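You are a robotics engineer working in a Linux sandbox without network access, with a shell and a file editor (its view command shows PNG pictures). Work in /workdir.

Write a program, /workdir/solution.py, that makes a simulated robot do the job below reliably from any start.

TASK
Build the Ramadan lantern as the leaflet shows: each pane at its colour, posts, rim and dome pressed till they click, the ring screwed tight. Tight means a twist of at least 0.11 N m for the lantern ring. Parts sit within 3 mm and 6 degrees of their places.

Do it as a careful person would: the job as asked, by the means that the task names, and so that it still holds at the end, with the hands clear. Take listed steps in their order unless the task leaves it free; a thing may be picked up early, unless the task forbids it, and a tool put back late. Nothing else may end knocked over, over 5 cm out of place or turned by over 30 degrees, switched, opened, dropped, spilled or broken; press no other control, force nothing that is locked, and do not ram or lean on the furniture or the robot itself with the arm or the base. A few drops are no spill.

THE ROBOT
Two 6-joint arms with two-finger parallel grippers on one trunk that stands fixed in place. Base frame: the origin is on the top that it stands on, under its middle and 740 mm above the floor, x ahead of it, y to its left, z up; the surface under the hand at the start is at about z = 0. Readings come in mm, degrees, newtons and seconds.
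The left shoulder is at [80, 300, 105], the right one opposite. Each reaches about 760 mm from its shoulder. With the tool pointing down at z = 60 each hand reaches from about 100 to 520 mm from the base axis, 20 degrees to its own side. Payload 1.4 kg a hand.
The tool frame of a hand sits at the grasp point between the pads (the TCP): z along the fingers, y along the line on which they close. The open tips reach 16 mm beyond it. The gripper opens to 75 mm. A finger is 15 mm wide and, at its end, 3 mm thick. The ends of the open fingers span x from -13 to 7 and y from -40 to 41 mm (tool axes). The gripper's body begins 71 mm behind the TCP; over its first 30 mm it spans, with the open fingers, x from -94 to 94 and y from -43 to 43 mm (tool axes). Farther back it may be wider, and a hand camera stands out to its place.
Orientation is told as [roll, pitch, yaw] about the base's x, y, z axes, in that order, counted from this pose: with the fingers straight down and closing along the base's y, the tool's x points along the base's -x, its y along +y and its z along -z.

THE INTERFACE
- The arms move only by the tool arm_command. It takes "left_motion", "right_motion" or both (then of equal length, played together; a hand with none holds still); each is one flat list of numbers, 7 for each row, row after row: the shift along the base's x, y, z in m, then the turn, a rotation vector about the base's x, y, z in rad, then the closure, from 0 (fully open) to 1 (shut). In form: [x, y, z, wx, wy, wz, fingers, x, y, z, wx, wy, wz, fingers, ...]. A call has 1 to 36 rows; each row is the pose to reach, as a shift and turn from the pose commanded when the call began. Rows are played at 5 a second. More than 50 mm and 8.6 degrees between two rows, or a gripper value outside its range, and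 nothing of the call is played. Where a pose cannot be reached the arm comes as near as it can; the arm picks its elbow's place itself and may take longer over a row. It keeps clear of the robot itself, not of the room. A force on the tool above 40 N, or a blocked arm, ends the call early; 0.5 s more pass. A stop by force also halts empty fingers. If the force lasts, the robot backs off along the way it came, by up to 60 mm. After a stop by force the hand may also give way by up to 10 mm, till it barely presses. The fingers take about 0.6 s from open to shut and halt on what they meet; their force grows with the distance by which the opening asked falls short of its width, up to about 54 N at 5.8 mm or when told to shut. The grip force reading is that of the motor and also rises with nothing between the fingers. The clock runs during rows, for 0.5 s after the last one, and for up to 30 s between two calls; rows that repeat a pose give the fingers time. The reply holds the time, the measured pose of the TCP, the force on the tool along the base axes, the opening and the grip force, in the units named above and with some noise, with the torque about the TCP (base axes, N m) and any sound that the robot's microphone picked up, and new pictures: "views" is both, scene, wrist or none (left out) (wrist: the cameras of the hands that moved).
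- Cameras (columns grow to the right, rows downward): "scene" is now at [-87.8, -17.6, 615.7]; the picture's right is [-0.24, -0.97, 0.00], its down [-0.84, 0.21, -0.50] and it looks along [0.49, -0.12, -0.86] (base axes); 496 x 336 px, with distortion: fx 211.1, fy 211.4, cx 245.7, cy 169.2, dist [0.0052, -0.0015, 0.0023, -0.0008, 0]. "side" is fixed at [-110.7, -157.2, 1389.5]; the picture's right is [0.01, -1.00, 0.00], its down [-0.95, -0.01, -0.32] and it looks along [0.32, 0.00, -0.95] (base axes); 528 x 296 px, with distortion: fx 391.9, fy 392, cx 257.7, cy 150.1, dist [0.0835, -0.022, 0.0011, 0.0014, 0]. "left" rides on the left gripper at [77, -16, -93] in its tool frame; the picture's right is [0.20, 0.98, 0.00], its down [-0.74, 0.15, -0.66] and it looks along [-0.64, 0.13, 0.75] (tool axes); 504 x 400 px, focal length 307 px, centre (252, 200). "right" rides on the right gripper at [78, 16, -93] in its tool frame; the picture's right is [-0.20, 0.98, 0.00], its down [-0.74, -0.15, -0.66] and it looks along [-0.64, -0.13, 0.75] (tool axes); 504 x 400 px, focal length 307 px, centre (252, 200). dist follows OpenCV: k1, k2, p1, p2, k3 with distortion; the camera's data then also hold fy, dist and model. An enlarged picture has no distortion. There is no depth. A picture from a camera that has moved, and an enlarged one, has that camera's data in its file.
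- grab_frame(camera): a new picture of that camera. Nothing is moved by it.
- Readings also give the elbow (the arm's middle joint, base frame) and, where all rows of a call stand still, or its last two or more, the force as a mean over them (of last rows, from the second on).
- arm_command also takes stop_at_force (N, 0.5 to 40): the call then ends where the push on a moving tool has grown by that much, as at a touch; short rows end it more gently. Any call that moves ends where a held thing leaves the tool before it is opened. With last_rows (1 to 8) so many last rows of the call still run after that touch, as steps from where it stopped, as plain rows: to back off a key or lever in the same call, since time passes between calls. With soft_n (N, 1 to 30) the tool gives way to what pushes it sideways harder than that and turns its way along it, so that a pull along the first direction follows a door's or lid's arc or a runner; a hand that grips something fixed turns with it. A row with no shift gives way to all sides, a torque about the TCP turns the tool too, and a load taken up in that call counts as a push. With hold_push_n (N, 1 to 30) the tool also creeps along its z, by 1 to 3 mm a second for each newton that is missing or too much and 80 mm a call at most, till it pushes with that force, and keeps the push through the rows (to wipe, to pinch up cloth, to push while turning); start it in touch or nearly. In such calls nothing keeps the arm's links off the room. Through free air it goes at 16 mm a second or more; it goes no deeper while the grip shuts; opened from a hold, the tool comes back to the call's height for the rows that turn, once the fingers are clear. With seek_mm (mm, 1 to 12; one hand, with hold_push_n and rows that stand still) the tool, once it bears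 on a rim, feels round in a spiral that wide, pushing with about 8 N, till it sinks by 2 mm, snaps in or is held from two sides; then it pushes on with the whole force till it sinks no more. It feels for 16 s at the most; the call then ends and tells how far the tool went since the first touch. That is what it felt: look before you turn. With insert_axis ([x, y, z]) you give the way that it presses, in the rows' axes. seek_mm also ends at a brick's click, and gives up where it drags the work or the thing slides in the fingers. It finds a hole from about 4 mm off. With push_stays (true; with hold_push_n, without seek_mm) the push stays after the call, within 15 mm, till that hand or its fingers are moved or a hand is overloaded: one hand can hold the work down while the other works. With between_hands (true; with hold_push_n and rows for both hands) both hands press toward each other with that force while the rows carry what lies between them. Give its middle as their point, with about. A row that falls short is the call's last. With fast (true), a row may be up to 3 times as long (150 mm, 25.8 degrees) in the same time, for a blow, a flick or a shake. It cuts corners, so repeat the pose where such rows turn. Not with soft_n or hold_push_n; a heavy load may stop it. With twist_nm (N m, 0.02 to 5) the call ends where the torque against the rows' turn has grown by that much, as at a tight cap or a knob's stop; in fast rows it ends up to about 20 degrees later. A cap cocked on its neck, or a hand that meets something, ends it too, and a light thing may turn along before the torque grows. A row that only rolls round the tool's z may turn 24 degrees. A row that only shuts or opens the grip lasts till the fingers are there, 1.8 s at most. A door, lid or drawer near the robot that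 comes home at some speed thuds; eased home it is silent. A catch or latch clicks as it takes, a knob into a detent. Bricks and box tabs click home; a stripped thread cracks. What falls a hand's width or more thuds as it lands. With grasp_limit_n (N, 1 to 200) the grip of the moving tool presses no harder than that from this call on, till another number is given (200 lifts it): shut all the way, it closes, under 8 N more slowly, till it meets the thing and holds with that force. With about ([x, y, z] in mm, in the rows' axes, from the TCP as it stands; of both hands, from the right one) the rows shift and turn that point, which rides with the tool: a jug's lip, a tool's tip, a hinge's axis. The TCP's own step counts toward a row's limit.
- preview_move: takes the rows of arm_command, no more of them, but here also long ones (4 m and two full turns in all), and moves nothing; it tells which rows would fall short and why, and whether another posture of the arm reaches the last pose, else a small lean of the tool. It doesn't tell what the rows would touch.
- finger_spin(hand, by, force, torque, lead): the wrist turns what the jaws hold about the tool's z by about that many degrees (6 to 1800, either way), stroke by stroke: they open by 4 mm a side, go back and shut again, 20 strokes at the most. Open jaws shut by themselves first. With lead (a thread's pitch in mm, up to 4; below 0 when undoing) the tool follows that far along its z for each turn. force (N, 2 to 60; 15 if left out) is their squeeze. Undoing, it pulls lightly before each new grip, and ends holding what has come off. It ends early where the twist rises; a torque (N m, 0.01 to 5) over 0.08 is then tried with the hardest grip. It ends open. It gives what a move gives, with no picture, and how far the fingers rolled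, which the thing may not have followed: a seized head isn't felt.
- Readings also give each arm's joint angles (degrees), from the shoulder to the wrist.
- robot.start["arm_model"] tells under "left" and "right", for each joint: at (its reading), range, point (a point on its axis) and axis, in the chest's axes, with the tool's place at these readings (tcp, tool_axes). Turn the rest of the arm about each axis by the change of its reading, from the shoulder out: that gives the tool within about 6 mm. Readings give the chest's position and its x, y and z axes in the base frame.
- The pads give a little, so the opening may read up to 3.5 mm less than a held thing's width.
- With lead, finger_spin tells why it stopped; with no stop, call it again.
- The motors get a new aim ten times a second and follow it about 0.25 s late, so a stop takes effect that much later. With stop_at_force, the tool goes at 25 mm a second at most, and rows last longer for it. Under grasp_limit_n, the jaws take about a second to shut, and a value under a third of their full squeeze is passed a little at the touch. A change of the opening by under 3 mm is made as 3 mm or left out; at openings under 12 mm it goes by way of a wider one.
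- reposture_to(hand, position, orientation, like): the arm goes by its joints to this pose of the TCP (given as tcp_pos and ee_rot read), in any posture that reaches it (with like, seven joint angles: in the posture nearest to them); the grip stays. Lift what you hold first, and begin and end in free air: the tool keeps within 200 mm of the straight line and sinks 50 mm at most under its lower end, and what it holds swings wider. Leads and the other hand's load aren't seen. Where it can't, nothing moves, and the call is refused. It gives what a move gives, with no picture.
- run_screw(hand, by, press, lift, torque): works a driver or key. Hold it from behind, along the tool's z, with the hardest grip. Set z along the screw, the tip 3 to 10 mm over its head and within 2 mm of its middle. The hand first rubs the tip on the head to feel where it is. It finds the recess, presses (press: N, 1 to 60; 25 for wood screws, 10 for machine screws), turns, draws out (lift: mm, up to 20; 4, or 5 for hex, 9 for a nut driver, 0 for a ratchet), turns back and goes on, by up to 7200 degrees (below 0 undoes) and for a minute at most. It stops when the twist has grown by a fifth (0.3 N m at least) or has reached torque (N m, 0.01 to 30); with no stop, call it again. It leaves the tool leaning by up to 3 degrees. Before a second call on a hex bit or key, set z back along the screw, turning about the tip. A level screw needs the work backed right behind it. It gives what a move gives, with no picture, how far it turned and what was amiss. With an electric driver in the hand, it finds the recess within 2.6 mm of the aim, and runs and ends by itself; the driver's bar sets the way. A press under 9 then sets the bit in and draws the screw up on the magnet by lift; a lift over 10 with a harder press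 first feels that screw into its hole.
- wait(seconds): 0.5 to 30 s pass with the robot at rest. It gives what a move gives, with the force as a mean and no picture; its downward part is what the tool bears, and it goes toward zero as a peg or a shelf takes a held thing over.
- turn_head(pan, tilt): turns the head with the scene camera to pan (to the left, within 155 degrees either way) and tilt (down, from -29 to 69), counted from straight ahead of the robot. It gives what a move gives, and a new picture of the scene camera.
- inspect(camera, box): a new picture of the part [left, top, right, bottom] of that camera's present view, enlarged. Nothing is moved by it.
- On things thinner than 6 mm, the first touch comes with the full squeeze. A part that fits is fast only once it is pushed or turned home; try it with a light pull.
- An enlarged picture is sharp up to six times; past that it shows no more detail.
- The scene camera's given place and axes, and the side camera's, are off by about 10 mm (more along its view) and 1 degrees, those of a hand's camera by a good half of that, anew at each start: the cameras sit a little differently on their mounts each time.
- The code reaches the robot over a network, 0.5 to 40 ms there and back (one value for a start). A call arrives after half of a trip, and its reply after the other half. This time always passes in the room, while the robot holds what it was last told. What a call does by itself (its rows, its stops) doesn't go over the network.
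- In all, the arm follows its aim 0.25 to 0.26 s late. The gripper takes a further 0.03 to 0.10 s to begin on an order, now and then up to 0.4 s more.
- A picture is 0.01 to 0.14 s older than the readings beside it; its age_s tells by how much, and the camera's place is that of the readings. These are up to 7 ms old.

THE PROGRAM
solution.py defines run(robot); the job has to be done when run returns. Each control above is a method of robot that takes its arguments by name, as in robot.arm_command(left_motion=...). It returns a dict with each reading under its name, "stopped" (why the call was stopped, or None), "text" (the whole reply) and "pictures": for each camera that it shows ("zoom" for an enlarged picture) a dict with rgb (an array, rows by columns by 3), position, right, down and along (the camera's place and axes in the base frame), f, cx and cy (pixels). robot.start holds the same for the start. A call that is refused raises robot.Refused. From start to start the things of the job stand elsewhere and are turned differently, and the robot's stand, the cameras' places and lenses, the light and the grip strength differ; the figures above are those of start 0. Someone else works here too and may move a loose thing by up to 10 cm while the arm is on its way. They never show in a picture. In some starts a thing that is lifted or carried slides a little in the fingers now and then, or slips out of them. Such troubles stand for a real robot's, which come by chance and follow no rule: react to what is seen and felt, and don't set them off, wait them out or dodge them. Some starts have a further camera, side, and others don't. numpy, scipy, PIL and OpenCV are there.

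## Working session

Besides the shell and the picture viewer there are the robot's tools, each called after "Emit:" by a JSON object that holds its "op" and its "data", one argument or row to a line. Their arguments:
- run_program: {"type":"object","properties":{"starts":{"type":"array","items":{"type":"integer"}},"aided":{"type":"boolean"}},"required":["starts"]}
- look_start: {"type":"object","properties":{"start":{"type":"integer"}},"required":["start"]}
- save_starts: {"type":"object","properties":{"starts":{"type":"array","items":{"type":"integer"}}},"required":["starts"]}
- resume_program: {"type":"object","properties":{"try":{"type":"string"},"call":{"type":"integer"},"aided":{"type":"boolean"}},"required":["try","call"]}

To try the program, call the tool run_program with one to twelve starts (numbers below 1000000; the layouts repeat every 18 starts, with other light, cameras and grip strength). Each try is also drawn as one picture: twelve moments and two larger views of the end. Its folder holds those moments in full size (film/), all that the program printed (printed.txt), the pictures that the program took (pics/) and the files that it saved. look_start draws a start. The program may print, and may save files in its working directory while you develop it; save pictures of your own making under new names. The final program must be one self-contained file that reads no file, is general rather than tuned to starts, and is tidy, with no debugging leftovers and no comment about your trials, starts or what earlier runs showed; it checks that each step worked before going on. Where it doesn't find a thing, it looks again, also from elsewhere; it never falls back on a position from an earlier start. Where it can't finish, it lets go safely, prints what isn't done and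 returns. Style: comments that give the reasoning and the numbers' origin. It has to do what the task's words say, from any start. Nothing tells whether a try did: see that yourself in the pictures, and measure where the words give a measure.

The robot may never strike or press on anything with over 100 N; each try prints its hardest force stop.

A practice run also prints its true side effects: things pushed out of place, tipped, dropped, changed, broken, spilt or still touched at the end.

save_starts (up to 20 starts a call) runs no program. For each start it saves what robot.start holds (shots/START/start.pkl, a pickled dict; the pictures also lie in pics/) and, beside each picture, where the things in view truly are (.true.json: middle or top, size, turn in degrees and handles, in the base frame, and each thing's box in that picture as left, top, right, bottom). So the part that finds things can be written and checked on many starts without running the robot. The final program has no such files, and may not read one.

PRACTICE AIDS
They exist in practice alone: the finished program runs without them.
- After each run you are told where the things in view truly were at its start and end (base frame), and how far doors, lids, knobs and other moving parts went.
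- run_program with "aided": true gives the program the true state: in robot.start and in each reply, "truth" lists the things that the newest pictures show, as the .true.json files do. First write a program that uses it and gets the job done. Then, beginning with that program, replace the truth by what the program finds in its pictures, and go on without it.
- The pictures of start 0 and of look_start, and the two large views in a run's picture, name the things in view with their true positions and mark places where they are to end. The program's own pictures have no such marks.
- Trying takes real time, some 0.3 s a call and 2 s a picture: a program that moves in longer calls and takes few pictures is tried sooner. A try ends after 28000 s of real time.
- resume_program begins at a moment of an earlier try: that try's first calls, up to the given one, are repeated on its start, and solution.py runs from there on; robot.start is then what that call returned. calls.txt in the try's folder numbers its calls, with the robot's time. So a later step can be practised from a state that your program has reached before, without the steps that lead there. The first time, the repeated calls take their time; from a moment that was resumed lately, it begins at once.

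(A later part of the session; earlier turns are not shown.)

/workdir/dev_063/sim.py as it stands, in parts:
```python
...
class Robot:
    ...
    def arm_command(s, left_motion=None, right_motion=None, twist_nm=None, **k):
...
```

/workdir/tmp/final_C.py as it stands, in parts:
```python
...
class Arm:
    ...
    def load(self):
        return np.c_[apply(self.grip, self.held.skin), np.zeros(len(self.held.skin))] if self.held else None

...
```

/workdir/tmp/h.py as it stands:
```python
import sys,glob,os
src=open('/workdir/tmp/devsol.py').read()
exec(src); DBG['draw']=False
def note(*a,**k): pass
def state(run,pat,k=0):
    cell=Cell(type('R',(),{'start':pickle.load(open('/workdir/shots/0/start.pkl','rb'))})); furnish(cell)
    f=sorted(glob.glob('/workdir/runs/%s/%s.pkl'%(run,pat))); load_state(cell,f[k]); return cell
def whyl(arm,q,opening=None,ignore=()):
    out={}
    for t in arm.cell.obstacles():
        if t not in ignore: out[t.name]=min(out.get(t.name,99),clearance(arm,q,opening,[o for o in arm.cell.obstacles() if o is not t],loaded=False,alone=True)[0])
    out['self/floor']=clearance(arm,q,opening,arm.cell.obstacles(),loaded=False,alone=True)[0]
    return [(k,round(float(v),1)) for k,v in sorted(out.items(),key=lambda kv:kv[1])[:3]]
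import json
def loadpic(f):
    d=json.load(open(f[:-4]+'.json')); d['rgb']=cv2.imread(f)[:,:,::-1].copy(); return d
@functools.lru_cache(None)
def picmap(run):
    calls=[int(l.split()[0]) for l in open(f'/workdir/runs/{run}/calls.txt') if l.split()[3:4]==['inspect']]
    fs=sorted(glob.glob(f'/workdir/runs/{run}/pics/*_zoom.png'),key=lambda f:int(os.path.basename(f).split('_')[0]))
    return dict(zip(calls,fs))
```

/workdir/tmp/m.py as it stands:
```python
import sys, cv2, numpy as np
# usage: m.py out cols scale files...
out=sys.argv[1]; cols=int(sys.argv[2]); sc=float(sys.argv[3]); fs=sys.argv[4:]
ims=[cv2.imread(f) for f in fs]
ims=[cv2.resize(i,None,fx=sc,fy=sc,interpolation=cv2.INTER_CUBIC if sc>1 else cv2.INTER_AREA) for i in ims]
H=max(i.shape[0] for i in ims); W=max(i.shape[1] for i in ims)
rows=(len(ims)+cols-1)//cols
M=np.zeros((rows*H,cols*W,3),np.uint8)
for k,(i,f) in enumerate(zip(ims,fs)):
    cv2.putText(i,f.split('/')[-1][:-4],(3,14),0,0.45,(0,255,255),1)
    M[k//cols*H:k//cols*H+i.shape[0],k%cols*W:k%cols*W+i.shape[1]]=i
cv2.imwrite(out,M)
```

View /workdir/runs/066_start1122/film.png

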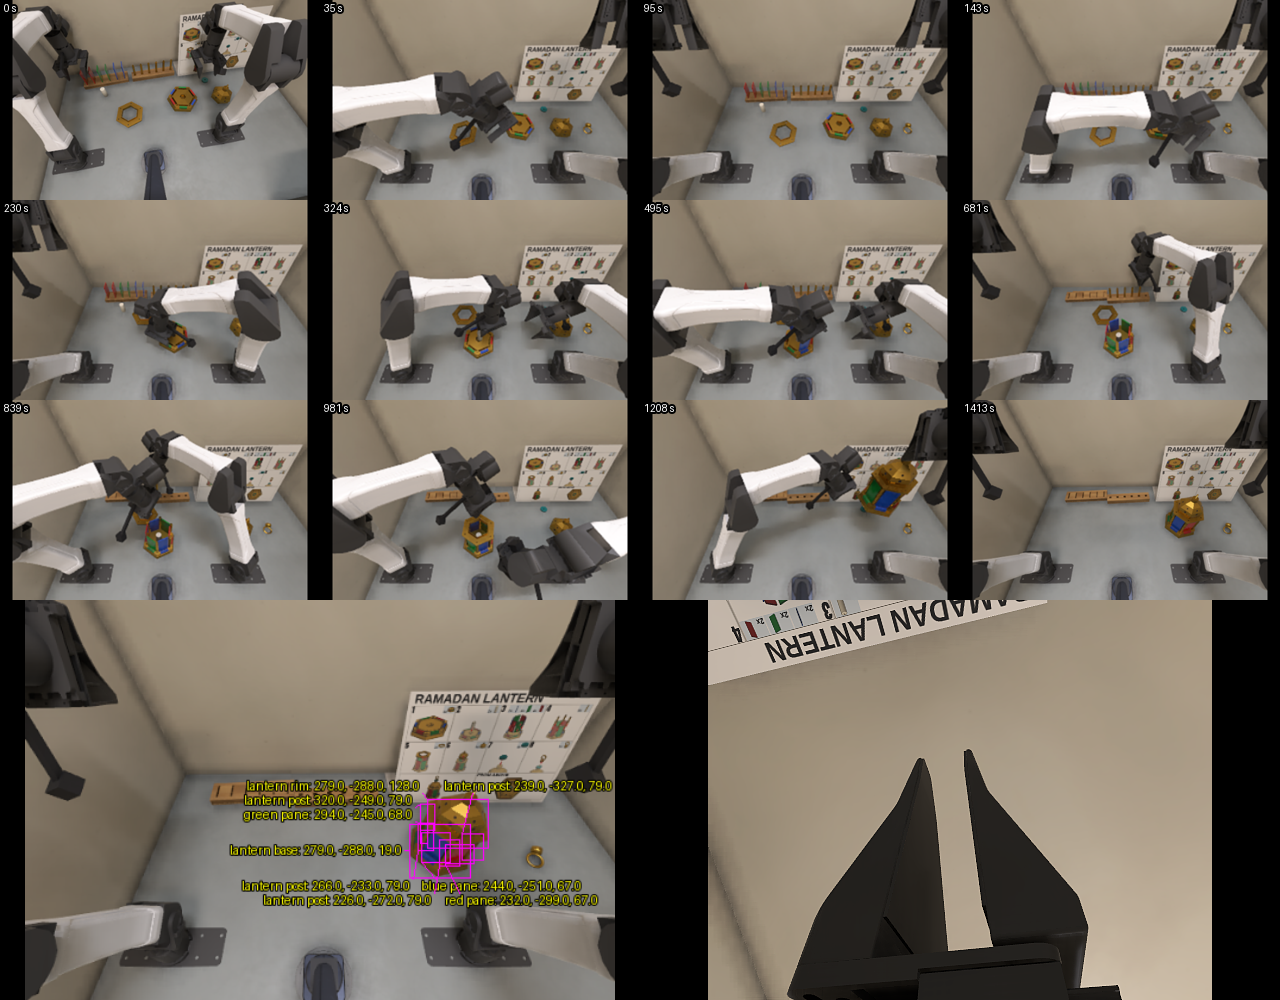

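View /workdir/tmp/a.png

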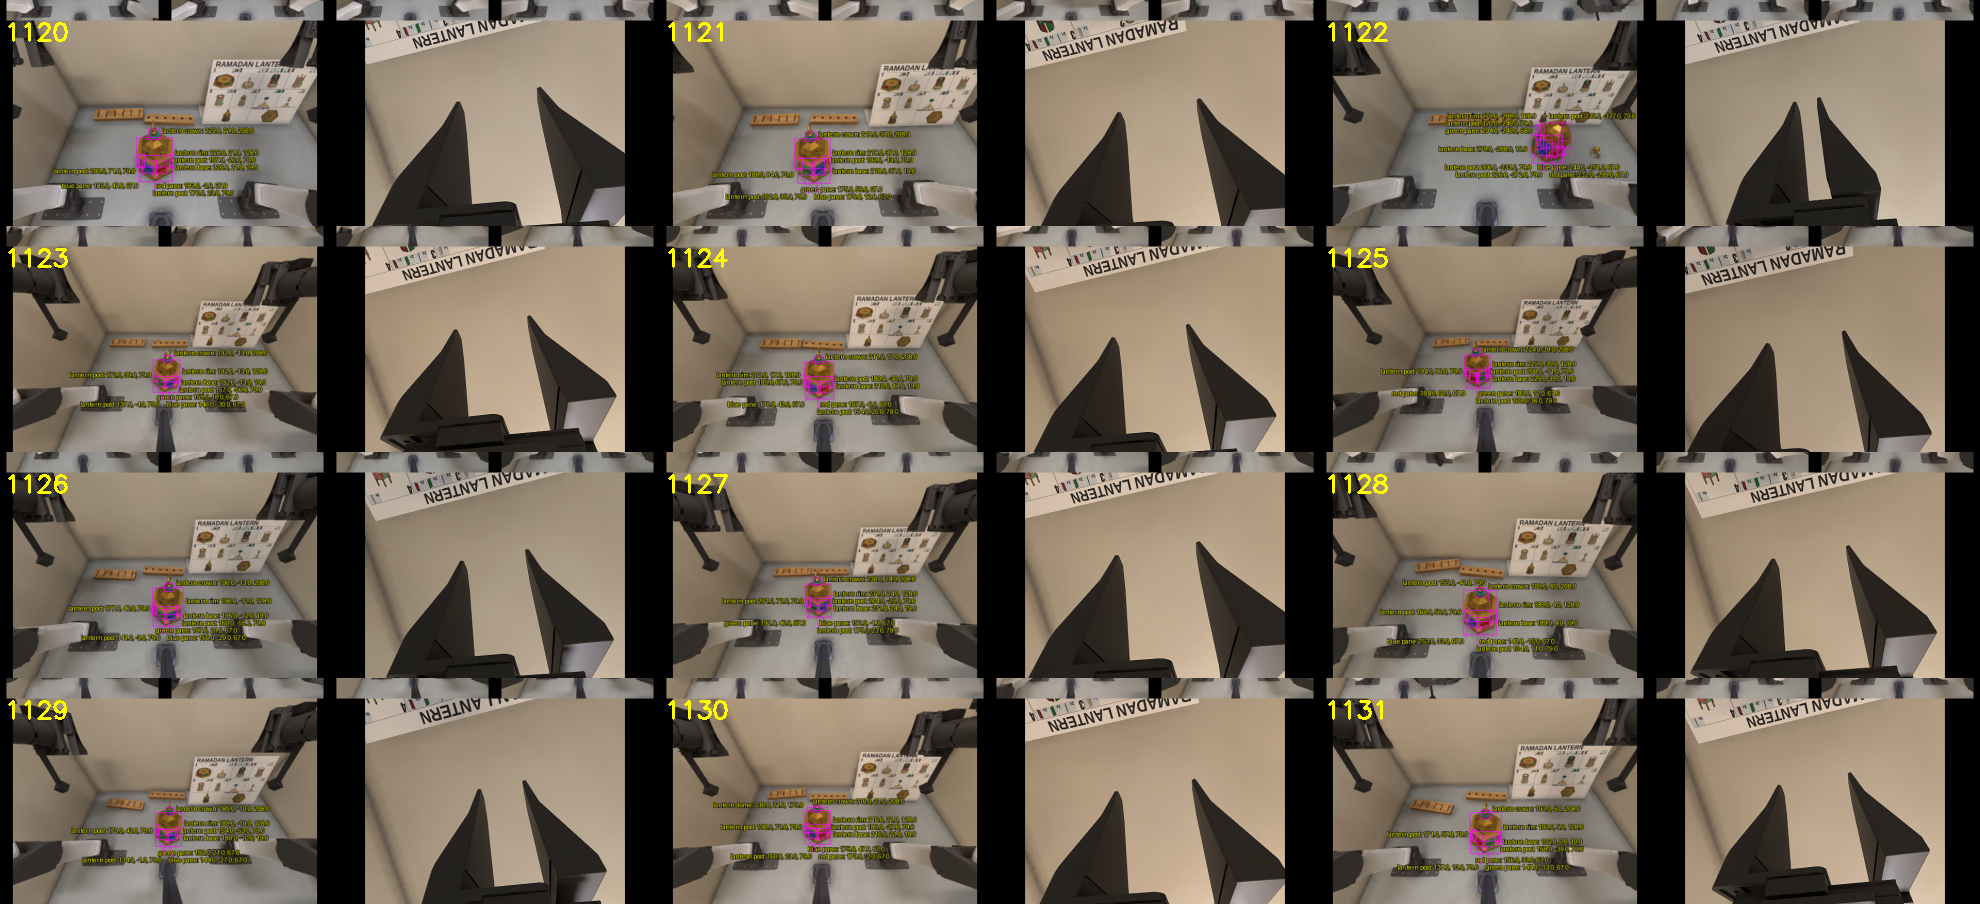

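```bash
cd /workdir; sed -n 254,400p dev/skills.py | grep -v "note("; awk '/^def set_dome/,/^def set_crown/' dev/steps.py | grep -v "note("; cat > tmp/q9.py <<'E'
exec(open('/workdir/tmp/h.py').read())
pm=picmap('066_start1122')
T={int(l.split()[0]):l.split()[1] for l in open('/workdir/runs/066_start1122/calls.txt')}
for c,f in pm.items():
    if 975<float(T[c])<1130:
        d=json.load(open(f[:-4]+'.json')); print(c,T[c],os.path.basename(f)[:-9],np.round(d['position']).astype(int),end=' | ')
E
python3 tmp/q9.py
```

```text
    blockers = others(cell, arm.held) + arm_blockers(arm.hand, arm.joints, arm.width)
    spots, own = target + np.vstack([circle(7, 2, 6), circle(7, 18, 6)]), unit((target - cell.camera(arm.hand)[:3, 3])[:2])
    cameras = other.camera(choices)
    cameras[0] = cell.camera('scene')
    sight = target - cameras[:, :3, 3]
    sight /= np.linalg.norm(sight, axis=1, keepdims=True)
    score = np.abs(sight[:, 0] * own[1] - sight[:, 1] * own[0]) - np.abs(sight[:, 2] + 0.5) \
        - 0.003 * np.linalg.norm(choices - other.joints, axis=1) + 0.02 * arms_apart(other, choices, 40.0)
    score[:2] += np.where([head_will_do, facing(cameras[1], target)], (0.5, 0.3), -9)
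    shortlist = np.union1d(np.argsort(-score)[:60], [0, 1])
    shown = np.array([1 - hidden(T[:3, 3], spots, blockers).mean() for T in cameras[shortlist]])
    for best in shortlist[np.argsort(-score[shortlist] - 2.5 * shown)[:3]]:
        with contextlib.suppress(Trouble):
            return best < 2 or other.travel(choices[best], parking=True)


def measure(arm, part, search=0.0):
    """See the part and the lantern in the same pictures, so that no error of the arm comes between them.

    One camera tells little of a slide along its line of sight, so all three look. Returns the part's fit."""
    cell = arm.cell
    lantern = lantern_body(cell, part)
    around = apply(cell.base.T, np.vstack([q.points for q in lantern.model if not q.rough]))
    points = np.vstack([apply(part.T, part.points), around[around[:, 2] > part.T[2, 3] - 125]])
    near = cell.look(arm.hand, points, 8 + search)
    fit_together([(near, lantern, None)], 8)
    sure, views = lantern.good(0.3, 30), []
    if sure:
        cell.put(cell.base, lantern.T, np.trace(lantern.cov[:2, :2]) < 1.0)
    for name in ['scene'] + [arm.other.hand] * facing(cell.camera(arm.other.hand), points.mean(0)):
        far, seen = cell.look(name, points, 8 + search), lantern_body(cell, part)
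        fit_together([(far, seen, None)], 8)
        if seen.good(0.5, 50):
            views.append((far, seen.T))
    if not sure and not views:
        raise Trouble('the lantern is not where it was')
    # A part that has slid in the fingers may also have swung about the pads, and the ring may have spun on its stud.
    tries, pads, loose = [], arm.T @ shifted(2, 0, 8), 2.0 if search else 1.0
    turns = [a for a in (3, 6, 9, 13, 18, 24, 31) if a <= 6 + 2 * search] if part is arm.held else (20, 40, 60, 80) * part.spins
    for swing in sorted([0, *turns, *np.negative(turns)], key=abs):
        lantern = lantern_body(cell, part)
        if part is arm.held:
            body = Body(part.model, pads @ ry(swing) @ inv(pads) @ part.T, loose * np.array([1.3, 0.4, 1.3]),
                        loose * np.array([0.5, 1.3, 0.5]), pads, others(cell, part))
        else:
            body = Body(part.model, part.T @ rz(swing), (loose, loose, 3), (1.5, 1.5, 6), blockers=others(cell, part))
        sights = [(near, lantern, None), (near, body, None)]
        for far, seen in views:     # the other cameras' places are fitted too, as far as what they see tells them
            mount = Body(lantern.model, lantern.T, 4, 0.8).begin_at(lantern.T @ inv(seen) @ lantern.T)
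            sights += [(far, lantern, mount), (far, body, mount)]
        fit_together(sights, search)
        tries.append((body.share * body.count * math.exp(-abs(swing) / (40 * loose) * (part is arm.held)), body, lantern))
        body.sights = sights  # DBG
        if body.good(0.78 if part is arm.held else 0.6):
            break
    _, body, lantern = max(tries, key=lambda entry: entry[0])
    views = [v for v, _, m in body.sights[2::2] if not v.place(m.motion @ v.T)]  # DBG
    cell.put(cell.base, lantern.T, False)
    if body.good(0.3) and part is arm.held:
        part.T, arm.grip = body.T, inv(arm.T) @ body.T
    return body


def tool_for(arm, place):
    """The tool pose that has the held part at this pose on the base."""
    return arm.cell.base.T @ place @ inv(arm.grip)


def offset(arm, place):
    """Shift (mm) and turn (degrees) of the held part from this pose on the base."""
    return sixes(inv(arm.cell.base.T @ place) @ arm.T @ arm.grip)


def see_held(arm, search=0.0):
    """Measure how the held part lies over the lantern; where that is unclear, search farther for it."""
    if not measure(arm, arm.held, search).good(0.55) and not measure(arm, arm.held, search + 7).good(0.4):
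        raise Trouble('the %s is not seen in the hand' % arm.held.name)


def bring(arm, place):
    """Carry the held part to this pose on the base, and see how it lies in the hand."""
    cell = arm.cell
    cell.put(cell.base, level(cell.base.anchor))
    arm.travel(tool_for(arm, place))
    watch(arm, apply(cell.base.T @ place, (0, 0, 0)))
    see_held(arm, 6)


def hover(arm, place, point=(0, 0, 0)):
    """Bring this point of the held part to where it is at this pose on the base, going by fresh pictures."""
    arm.line(tool_for(arm, place))
    for _ in range(3):
        see_held(arm)
        miss = norm(apply(arm.held.T, point) - apply(arm.cell.base.T @ place, point))
        arm.settle(tool_for(arm, place), apply(arm.grip, point), tries=2)
        if miss < 3.0:
            break


# Where to try next (mm) when a part bears on the edge of its opening.
NUDGES = [(0, 0), (0, 0)] + [tuple(p[:2]) for p in circle(2.5, 0, 3)]


def pecks(arm, entry, point=(0, 0, 0), depth=4.5, likely=1.5):
    """Lower the held part into an opening, which it meets at the pose entry; where it bears, rub it round lightly.

    Yields each time that the part seems to have sunk in by likely mm, and goes on trying for as long as it is
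    asked to. The pictures tell heights to about 3 mm only, so it is for the caller to find out."""
    def sunk():
        return (apply(arm.cell.base.T @ entry, point) - apply(arm.held.T, point))[2]

    for tried, nudge in enumerate(NUDGES):
        there = shifted(*nudge) @ entry
        if tried == 1:      # the head looks down steeply, and sees little of gold on gold
            watch(arm, apply(arm.cell.base.T @ entry, point), head_will_do=False)
        hover(arm, shifted(z=3) @ there, point)
        for radius in (0, 1.6, 3.2):
            way = [*circle(radius, -depth, 8), (radius, 0, -depth)] * (radius > 0) + [(0, 0, -depth)]
            arm.line(*[tool_for(arm, shifted(*p) @ there) for p in way], step=2, touching=True)
            if (reached := sunk()) > likely:
                yield
            if reached > likely + 2 or sunk() > depth + 1:
                break
        arm.line(shifted(z=max(4 + sunk(), 2)) @ arm.T, step=3, touching=True)
    raise Trouble('the %s finds no way into its place' % arm.held.name)


def downward(arm, force, point=(0, 0, 0)):
    """The joint torques that push this point of the held part, or of the empty tool, straight down with so many newtons."""
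    return arm.torques(np.r_[-force * Z, 0, 0, 0], apply(arm.grip, point) if arm.held else point)


def press(arm, seat, forces, point=(0, 0, 0)):
    """Press the held part straight down at this point of it, harder and harder, until it clicks.

    With nothing under it the soft arm would dive by 2 to 4 mm for each newton, and a post that stands on the tip
    of its pin would shoot out of the fingers. So the first push is light, and before a hard one the part has to be
    seen close over its seat."""
    def seated():
def set_dome(cell, dome):
    arm, seat = fetch(cell, dome, 20)
    bring(arm, shifted(z=20) @ seat)
    any(press(arm, seat, (12, 20, 27, 34)) for _ in pecks(arm, shifted(z=COLLAR_TOP - RIM_PLATE) @ seat))
    leave(arm, 17)


def set_crown(cell, crown):
729 995.5 783 [157 -98 239] | 730 995.6 784 [-76   0 626] | 731 995.7 785 [202 263 216] | 735 1000.2 789 [159 -99 223] | 736 1000.3 790 [-76   0 626] | 737 1000.4 791 [202 263 216] | 748 1015.5 802 [ 159 -102  250] | 749 1015.6 803 [-76   0 626] | 750 1015.8 804 [202 263 215] | 751 1016.3 805 [-76   0 626] | 752 1016.5 806 [-76   0 626] | 753 1016.6 807 [-76   0 626] | 754 1016.7 808 [-76   0 626] | 756 1021.4 810 [ 128 -326  238] | 758 1024.7 812 [ 165 -292  159] | 760 1026.9 814 [ 171 -296  132] | 768 1048.9 823 [101 -76 269] | 769 1049.0 824 [-76   0 626] | 770 1049.2 825 [154 265 190] | 772 1051.2 827 [105 -75 258] | 773 1051.3 828 [-76   0 626] | 774 1051.4 829 [154 265 190] | 777 1054.2 832 [101 -76 263] | 778 1054.3 833 [-76   0 626] | 779 1054.5 834 [154 265 190] | 782 1057.2 837 [103 -76 257] | 783 1057.3 838 [-76   0 626] | 784 1057.5 839 [154 265 189] | 790 1066.3 845 [103 -78 246] | 791 1066.4 846 [-76   0 626] | 792 1066.5 847 [154 265 189] | 794 1068.3 849 [102 -81 243] | 795 1068.5 850 [-76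   0 626] | 796 1068.6 851 [154 265 189] | 798 1070.5 853 [102 -80 240] | 799 1070.6 854 [-76   0 626] | 800 1070.8 855 [154 265 189] | 805 1078.5 860 [105 -74 253] | 806 1078.6 861 [-76   0 626] | 807 1078.7 862 [154 265 189] | 810 1082.3 865 [104 -73 258] | 811 1082.4 866 [-76   0 626] | 812 1082.5 867 [154 265 189] | 815 1086.2 870 [104 -73 264] | 816 1086.3 871 [-76   0 626] | 817 1086.4 872 [154 265 189] | 823 1094.9 879 [106 -74 262] | 824 1095.0 880 [-76   0 626] | 825 1095.1 881 [154 265 189] | 827 1096.9 883 [106 -76 261] | 828 1097.0 884 [-76   0 626] | 829 1097.2 885 [154 265 189] | 831 1099.1 887 [106 -77 260] | 832 1099.2 888 [-76   0 626] | 833 1099.3 889 [154 265 189] | 838 1106.2 894 [ 98 -84 277] | 839 1106.3 895 [-76   0 626] | 840 1106.4 896 [154 265 189] | 843 1110.1 899 [105 -80 278] | 844 1110.2 900 [-76   0 626] | 845 1110.4 901 [154 265 189] | 847 1112.6 903 [-76   0 626] | 850 1122.5 906 [-76   0 626] | 851 1122.5 907 [-76   0 626] | 852 1122.5 908 [-76   0 626] | 853 1122.6 909 [-76   0 626] | 854 1122.6 910 [-76   0 626] | 855 1122.6 911 [-76   0 626] | 856 1122.6 912 [-76   0 626] | 857 1122.6 913 [-76   0 626] | 858 1125.4 914 [-76   0 626] | 859 1125.8 915 [-76   0 626] | 860 1126.2 916 [-76   0 626] | 
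```

```bash
cd /workdir; P=runs/066_start1122/pics; python3 tmp/m.py tmp/a.png 5 0.7 $(for n in 829 839 847 851 855 862 867 872 881 885 889 896 901 899 903; do echo $P/${n}_zoom.png; done); sed -n 378,402p dev/skills.py; awk '/^def press_again/,/^def [a-z_]*\(cell, [a-z]*\):$/' dev/steps.py | head -5; sed -n 347,395p dev/steps.py; sed -n 784,850p runs/066_start1122/calls.txt | grep -v inspect | tr '\n' ';'
```

```text
            way = [*circle(radius, -depth, 8), (radius, 0, -depth)] * (radius > 0) + [(0, 0, -depth)]
            arm.line(*[tool_for(arm, shifted(*p) @ there) for p in way], step=2, touching=True)
            note('rub' if radius else 'peck', radius or nudge, sunk(), offset(arm, entry), arm.force)
            if (reached := sunk()) > likely:
                yield
            if reached > likely + 2 or sunk() > depth + 1:
                break
        arm.line(shifted(z=max(4 + sunk(), 2)) @ arm.T, step=3, touching=True)
    raise Trouble('the %s finds no way into its place' % arm.held.name)


def downward(arm, force, point=(0, 0, 0)):
    """The joint torques that push this point of the held part, or of the empty tool, straight down with so many newtons."""
    return arm.torques(np.r_[-force * Z, 0, 0, 0], apply(arm.grip, point) if arm.held else point)


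def press(arm, seat, forces, point=(0, 0, 0)):
    """Press the held part straight down at this point of it, harder and harder, until it clicks.

    With nothing under it the soft arm would dive by 2 to 4 mm for each newton, and a post that stands on the tip
    of its pin would shoot out of the fingers. So the first push is light, and before a hard one the part has to be
    seen close over its seat."""
    def seated():
        off = offset(arm, seat)
        return norm(off[:2]) < 5 and -4 < off[2] < (3.2 if force > 14 else 5.6)
def press_again(cell):
    """Press home whatever has come undone under the crown. Held by its sides, the crown passes the push to the dome."""
    crown, ring = cell.parts[-2:]
    poses = (crown.seat @ crown.alike)[:, None] @ crown.hold.poses
    # The ring's loop is wider than the crown, so it had better not lie across the fingers.
    bear_down(arm, goal, lambda: rim.clicked)
    arm.relax()
    arm.line(approach(arm.T, 35))
    return arm


def press_again(cell):
    """Press home whatever has come undone under the crown. Held by its sides, the crown passes the push to the dome."""
    crown, ring = cell.parts[-2:]
    poses = (crown.seat @ crown.alike)[:, None] @ crown.hold.poses
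    # The ring's loop is wider than the crown, so it had better not lie across the fingers.
    across = np.abs(poses[..., :3, 1] @ ring.seat[:3, 0]) if ring.holder is cell.base else 0
    arm, goal = come_over(cell, crown, poses, crown.hold.costs + 12 * across ** 4, crown.hold.opening)
    arm.settle(goal, FINGERTIPS)
    arm.fingers(0)
    try:
        if abs(arm.width - crown.hold.width) < 4:
            bear_down(arm, goal, cell.all_clicked)
            arm.relax(push=downward(arm, 2.5, FINGERTIPS))
    finally:
        arm.fingers(crown.hold.opening)
        arm.line(approach(arm.T, 35))
    if not cell.all_clicked():
        raise Trouble('a click has come undone')


def set_rim(cell, rim):
    """The rim is held at one side, so it is only laid on the pins with that grip."""
    arm, seat = fetch(cell, rim, 18)
    bring(arm, shifted(z=18) @ seat)
    for _ in pecks(arm, shifted(z=POST_PIN) @ seat):
        if press(arm, seat, (9,), apply(inv(arm.grip), (3, 0, 12))) or -3.5 < offset(arm, seat)[2] < 4.5:
            break
    let_go(arm, 12)
    confirm(arm if rim.clicked else press_collar(cell, rim), rim)


def set_dome(cell, dome):
    arm, seat = fetch(cell, dome, 20)
    bring(arm, shifted(z=20) @ seat)
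    any(press(arm, seat, (12, 20, 27, 34)) for _ in pecks(arm, shifted(z=COLLAR_TOP - RIM_PLATE) @ seat))
    leave(arm, 17)


def set_crown(cell, crown):
    arm, seat = fetch(cell, crown, 30)
    crown.model = crown_model(False)
    bring(arm, shifted(z=30) @ seat)
    any(lower(arm, seat, 2) for _ in pecks(arm, shifted(z=STUD_TOP - KNOB_TOP) @ seat))
785 1059.2 s arm_command;786 1060.3 s arm_command;787 1062.0 s arm_command;788 1064.6 s arm_command;789 1066.3 s arm_command;793 1068.3 s arm_command;797 1070.5 s arm_command;801 1072.6 s arm_command;802 1075.1 s arm_command;803 1076.2 s arm_command;804 1078.4 s arm_command;808 1080.8 s arm_command;809 1082.3 s arm_command;813 1084.7 s arm_command;814 1086.2 s arm_command;818 1088.4 s arm_command;819 1089.9 s arm_command;820 1091.4 s arm_command;821 1093.1 s arm_command;822 1094.8 s arm_command;826 1096.9 s arm_command;830 1099.1 s arm_command;834 1101.2 s arm_command;835 1102.9 s arm_command;836 1104.2 s arm_command;837 1106.1 s arm_command;841 1108.4 s arm_command;842 1110.1 s arm_command;846 1112.6 s arm_command;848 1118.2 s arm_command;849 1122.5 s arm_command;
```

View /workdir/tmp/a.png

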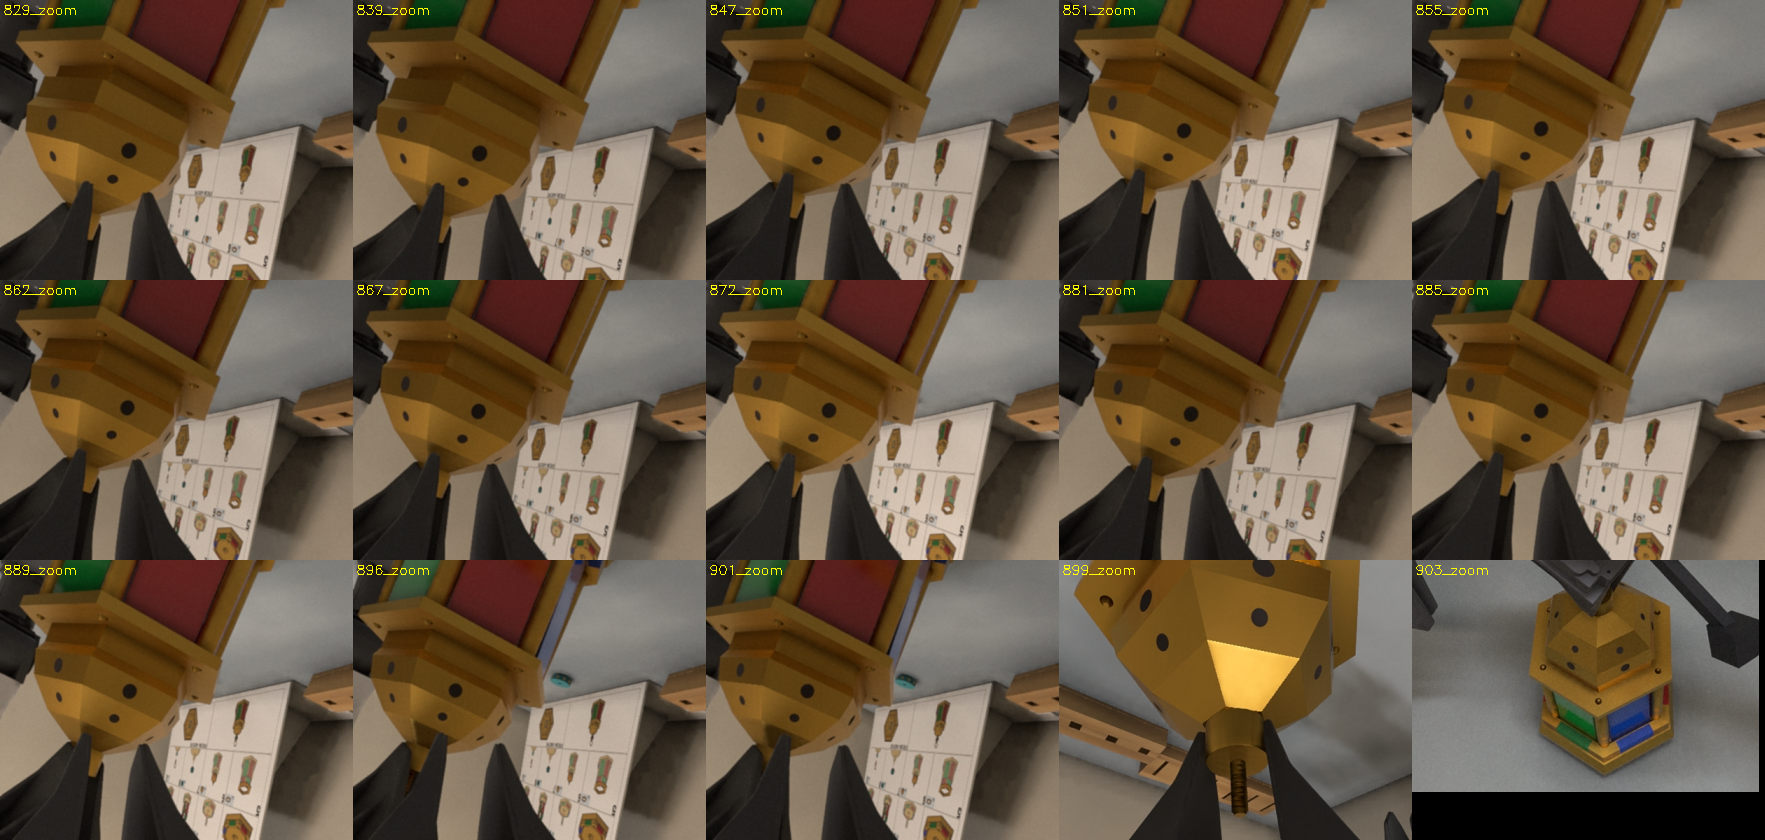

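```bash
cd /workdir; awk '/^def press\(/,/^def lower/' solution.py; awk '/^    def relax/,/^    def [a-qs-z]/' solution.py | head -20; python3 tmp/m.py tmp/a.png 3 1.2 $(for n in 847 851 855 862 867 872; do echo runs/066_start1122/pics/${n}_zoom.png; done); grep -h -A14 "===== set_part dome" runs/061_start108[4-7]/log.txt | grep -c . ; grep -h "press" runs/06[01]_*/log.txt | awk '$3>=20' | cut -c1-150 | tail -30
```

```text
def press(arm, seat, forces, point=(0, 0, 0)):
    """Press the held part straight down at this point of it, harder and harder, until it clicks.

    With nothing under it the soft arm would dive by 2 to 4 mm for each newton, and a post that stands on the tip
    of its pin would shoot out of the fingers. So the first push is light, and before a hard one the part has to be
    seen close over its seat."""
    def seated():
        off = offset(arm, seat)
        return norm(off[:2]) < 5 and -4 < off[2] < (3.2 if force > 14 else 5.6)

    for force in (4, *forces):
        if force > 14 or force > 4 and not seated():        # the hand may have slid while the part has stayed
            measure(arm, arm.held)
        if force > 4 and not seated():
            break
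        arm.line(shifted(z=-max(offset(arm, seat)[2], 0) - 1) @ arm.T, step=1, push=downward(arm, force, point), touching=True)
        if arm.held.clicked:
            break
    # Some push is left on, or the arm's spring-back might pull the part off again.
    arm.relax(push=downward(arm, 2.5 * (offset(arm, seat)[2] > -8), point))
    return arm.held.clicked


def lower(arm, seat, beyond):
    def relax(self, rows=4, push=np.zeros(6)):
        """Take the push off, or down to this one, where the tool stands."""
        self.follow([self.joints] * rows, push=np.linspace(self.push, push, rows + 1)[1:], touching=True)

    def command(self, motion, **options):
79
c753 press 20 False [3.1 0.4 -0.3 0.4 -1.7 1.3] [0.6 2.4 17.7] 22.60 
c757 press 27 True [6.6 1 -2 0.9 -2.3 1.5] [0.9 2.4 23.9] 22.60 
c825 press 20 False [3.1 -1.3 1.4 -1 -2.6 0.8] [2.4 1.8 19.2] 22.50 
c829 press 27 False [6 -1.1 0.3 -1.1 -3 0.8] [2.5 3.4 24.6] 22.50 
c833 press 34 True [7.2 -1.6 2.7 -1 -3.3 -0.1] [4.2 0.7 31.9] 22.80 
c716 press 20 False [-1.69 0.14 -0.38 0.04 -0.11 -0.34] [0.3 -1.6 17.8] 22.60 
c720 press 27 True [-0.15 -0.22 -1.41 0 -0.29 -0.46] [-0.2 -3.8 25.2] 22.60 
c800 press 20 False [-0.75 -0.82 1.67 -0.66 -1.22 -0.22] [-0.2 0.8 20.1] 22.80 
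c803 press 27 True [5.8 0.3 0.8 -0.8 -2.2 -0.3] [0 2.9 27.1] 22.80 
c752 press 20 False [1.2 -0.5 2.4 0.1 -1.8 0.2] [-0.9 2.3 20.6] 23.00 
c755 press 27 True [6.3 -0.3 0.6 0.1 -2.6 0.1] [-0.3 4.1 26.1] 23.00 
c762 press 20 False [0.6 -0.9 2.2 0.3 -1.8 0.3] [0.7 2.9 19.5] 22.90 
c766 press 27 True [5.4 0.3 -0 0.3 -2.5 0.3] [1.1 4.1 25.5] 22.90 
c732 press 20 False [-2 -2.2 -2.7 -0 -0.8 0.1] [0.2 1.6 19.9] 22.70 
c736 press 27 True [2.1 -0.7 0.6 0.2 -1.5 -0.] [-0.8 1.9 27.6] 22.70 
c740 press 20 False [0.18 1.18 0.41 -0.28 -1.37 0.5] [1.6 0.4 18.7] 22.90 
c743 press 27 True [4 0.9 -0.7 -0.4 -1.7 0.5] [3.7 1.5 24.3] 22.90 
c710 press 20 False [-2.3 1.6 0.2 0.3 -0.4 -0.] [-0.1 0.4 19.6] 23.00 
c714 press 27 False [2.7 1.6 -0.8 0.2 -0.8 0.] [-0.1 1.3 25.2] 23.00 
c718 press 34 True [2.8 1.5 0.7 0.4 -1.5 0.] [2 0.1 35.4] 23.00 
c849 press 20 True [-0.05 0.28 -1.3 0.47 -1.23 -0.24] [-0.3 2.3 18.2] 23.00 
c728 press 20 False [0.02 -0.2 0.01 0.36 -1.05 0.07] [1.9 0.8 19.7] 22.80 
c732 press 27 True [2.1 1.8 -0.2 0.3 -1.1 -0.2] [3 1 25.5] 22.80 
c698 press 20 False [1.14 1.38 0.72 0.55 -1.13 0.45] [0.5 1.2 19.8] 22.70 
c701 press 27 True [4.1 2.1 -0.3 0.6 -1.4 0.6] [1.9 2.3 25.4] 22.70 
c799 press 20 True [2.7 -0 -0.6 0 -2 -0.] [1.3 1.9 18.7] 22.50 
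c751 press 20 False [2.2 1.5 -0.1 0.6 -1.2 0.3] [1.2 0.7 19.5] 22.40 
c754 press 27 True [7.2 0.4 -0.8 1.1 -2.3 0.2] [3.3 1.9 26.5] 22.40 
c912 press 20 False [0.5 -0.4 1.2 -0 -2 0.9] [0.3 1 18.9] 22.60 
c916 press 27 True [3.9 0.3 -0.6 -0.2 -2.4 1.1] [1.8 2.8 24.1] 22.60 
```

View /workdir/tmp/a.png

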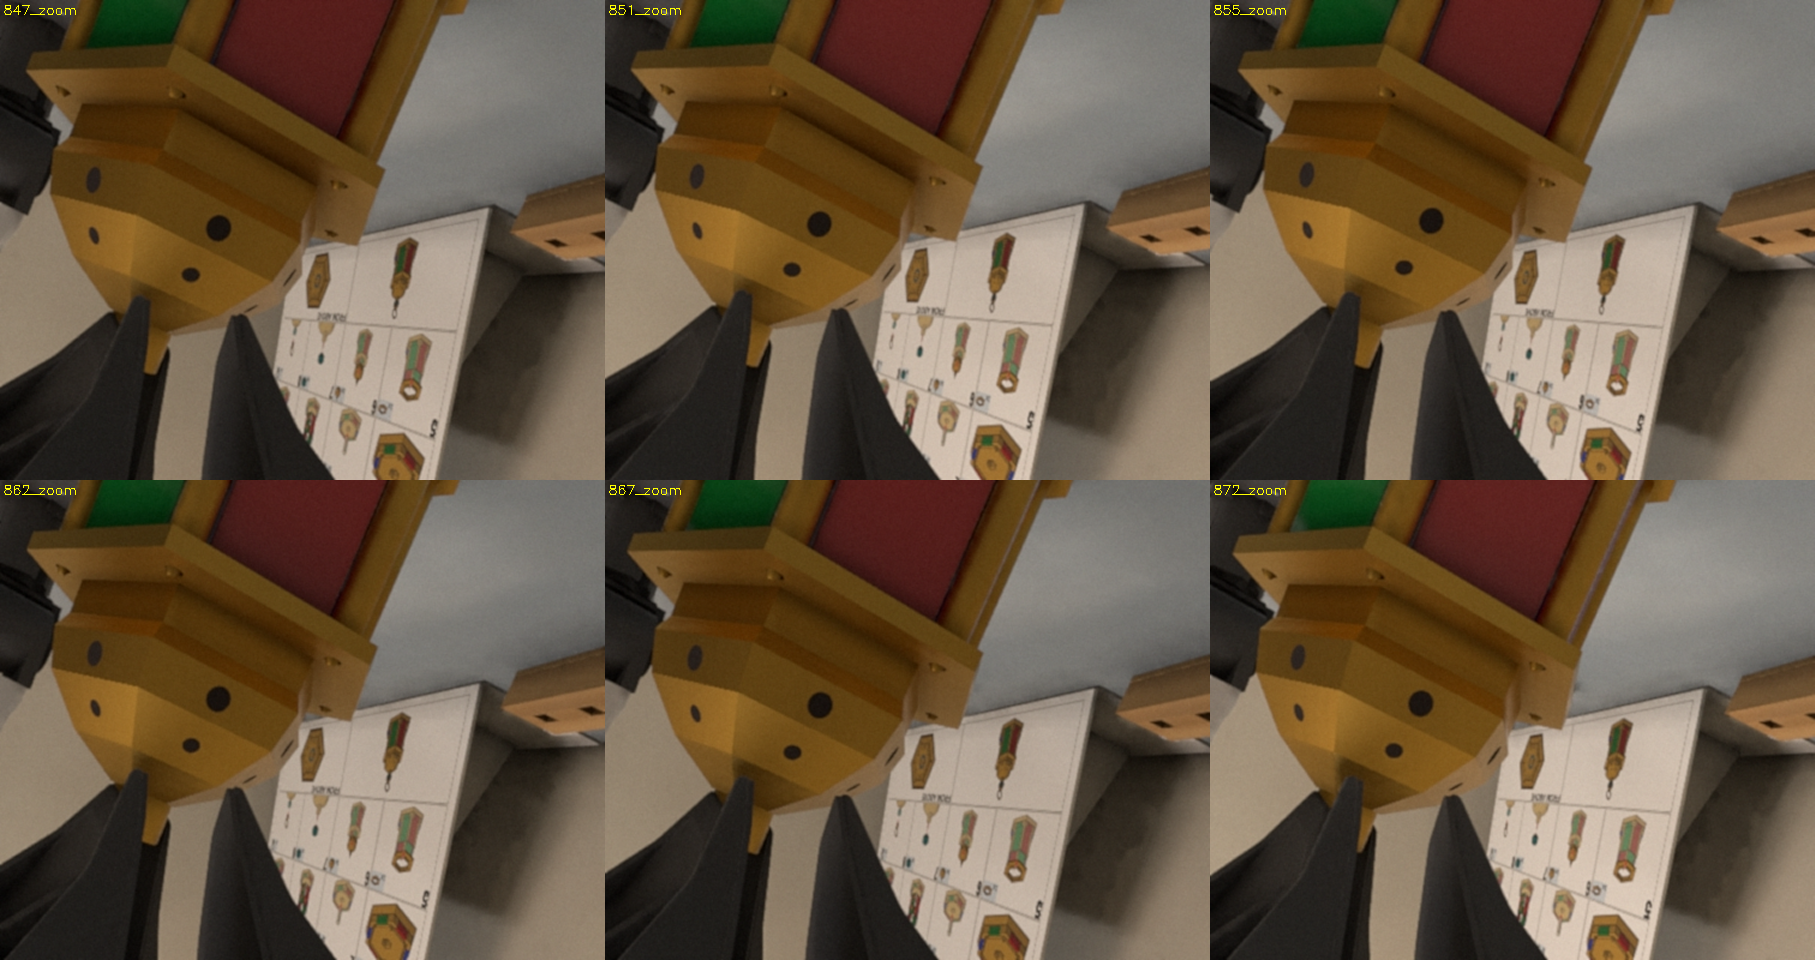

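```bash
cd /workdir; cat > solution.py <<'E'
def run(robot):
    s = robot.start
    print('AT 801:', s['right_contact_force'], s['right_tcp_pos'], s.get('heard'), s.get('stopped'))
    print(s['text'][:900])
    for n in (20, 27, 30, 30):
        r = robot.arm_command(right_motion=[0, 0, 0, 0, 0, 0, 1.0] * 12, hold_push_n=n, insert_axis=[0, 0, -1])
        print(n, r['right_contact_force'], r['right_tcp_pos'], r.get('heard'), r['stopped'])
E
```

```text
(no output)
```

Emit:
{"op": "resume_program", "data": {
  "try": "066_start1122",
  "call": 801
}}

```text
start 1122: the program ran to its end; ended at 1084 s after 4 calls; force stops 0; side effects: fl dome is still touched; picture: runs/067_start1122/film.png
truly, at the start (base frame, mm): lantern base middle [268.0, -181.0, 19.0], turned -163.0 degrees; lantern candle middle [365.0, 203.0, 29.0], turned 119.0 degrees; red pane middle [455.0, 297.0, 56.0], turned 3.0 degrees; green pane middle [459.0, 217.0, 56.0], turned 3.0 degrees; blue pane middle [464.0, 137.0, 56.0], turned 3.0 degrees; red pane middle [457.0, 257.0, 56.0], turned 3.0 degrees; green pane middle [462.0, 177.0, 56.0], turned 3.0 degrees; blue pane middle [466.0, 97.0, 56.0], turned 3.0 degrees; lantern crown middle [366.0, -334.0, 6.0], turned 116.0 degrees; lantern post middle [455.0, 40.0, 54.0], turned -89.0 degrees; lantern post middle [456.0, 0.0, 54.0], turned -89.0 degrees; lantern post middle [457.0, -40.0, 54.0], turned -89.0 degrees; lantern post middle [458.0, -80.0, 54.0], turned -89.0 degrees; lantern post middle [459.0, -120.0, 54.0], turned -89.0 degrees; lantern post middle [459.0, -160.0, 54.0], turned -89.0 degrees; lantern rim middle [233.0, 86.0, 8.0], turned -70.0 degrees
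truly, at the end (base frame, mm): lantern base middle [190.0, 11.0, 19.0], turned 174.0 degrees; lantern candle middle [189.0, 12.0, 45.0], turned 133.0 degrees; red pane middle [195.0, 60.0, 67.0], turned -6.0 degrees; green pane middle [150.0, 40.0, 67.0], turned -127.0 degrees; blue pane middle [148.0, -7.0, 67.0], turned -66.0 degrees; red pane middle [185.0, -34.0, 67.0], turned -6.0 degrees; green pane middle [229.0, -18.0, 67.0], turned -126.0 degrees; blue pane middle [234.0, 31.0, 67.0], turned -66.0 degrees; lantern crown middle [366.0, -334.0, 6.0], turned 116.0 degrees; lantern post middle [167.0, 63.0, 79.0], turned -128.0 degrees; lantern post middle [134.0, 17.0, 79.0], turned -43.0 degrees; lantern post middle [223.0, 56.0, 79.0], turned -83.0 degrees; lantern post middle [157.0, -34.0, 79.0], turned -68.0 degrees; lantern post middle [245.0, 5.0, 79.0], turned -48.0 degrees; lantern post middle [212.0, -40.0, 79.0], turned -83.0 degrees; lantern rim middle [190.0, 11.0, 128.0], turned -67.0 degrees
AT 801: [2.4, 2.7, 33.6] [185.1, 0.1, 195.7] None None
time: 1072.6
left_tcp_pos: [182.0, 145.6, 199.9]
left_ee_rot: [-27.0, -54.6, -63.8]
left_contact_force: [0.5, 0.2, 1.1]
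left_mean force: [0.8, 0.36, 0.59]
left_ft_torque: [0.03, 0.0, 0.02]
left_width: 14.2
left_gripper_force: 0.1
left_joint angles: [13.5, -29.4, 0.0, 119.7, 77.2, 31.9, -57.5]
left_elbow: [-46.1, 325.9, 335.0]
right_tcp_pos: [185.1, 0.1, 195.7]
right_ee_rot: [1.4, -30.1, 50.3]
right_contact_force: [2.4, 2.7, 33.6]
right_mean force: [1.91, 4.38, 33.74]
right_ft_torque: [-0.26, 0.01, 0.01]
right_width: 23.0
right_gripper_force: 53.0
right_joint angles: [69.3, -4.4, 0.0, 94.9, 60.4, 98.0, 16.5]
right_elbow: [60.0, -300.1, 367.8]
right joints allow a turn about the tool's z of: [100.0, -140.0]
chest position: [0.1, -0.0, 105.1]
chest axes: [[1.0, 0.0, 0.0002], [0.0, 1.0, 0.0], [-0.0002, 0.0, 1.0]]
head pan, tilt: [-0.1, 52.0]
20 [2.2, 2.9, 22.9] [185.5, -0.1, 196.7] None None
27 [1.7, 4.1, 27.9] [185.4, -0.0, 196.5] None None
30 [2.2, 5.0, 30.0] [185.2, -0.0, 196.4] None None
30 [1.2, 5.5, 30.6] [185.2, -0.0, 196.3] None None
```

```bash
cd /workdir; cp tmp/final_C.py solution.py
```

```text
(no output)
```

```bash
cd /workdir; md5sum solution.py tmp/final_C.py runs/066_start1131/solution.py; python3 -c "import solution; print(callable(solution.run))"; python3 -c "
import math
for n,b,p in [(1123,(192,-13),(199,32)),(1127,(231,24),(233,-21)),(1128,(189,4),(195,49)),(1121,(218,37),(219,-9))]: print(n, round(48.4-math.dist(b,p),1))"
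```

```text
27f03bd0f7586589c7072a3f3e8bacb8  solution.py
27f03bd0f7586589c7072a3f3e8bacb8  tmp/final_C.py
27f03bd0f7586589c7072a3f3e8bacb8  runs/066_start1131/solution.py
True
1123 2.9
1127 3.4
1128 3.0
1121 2.4
```

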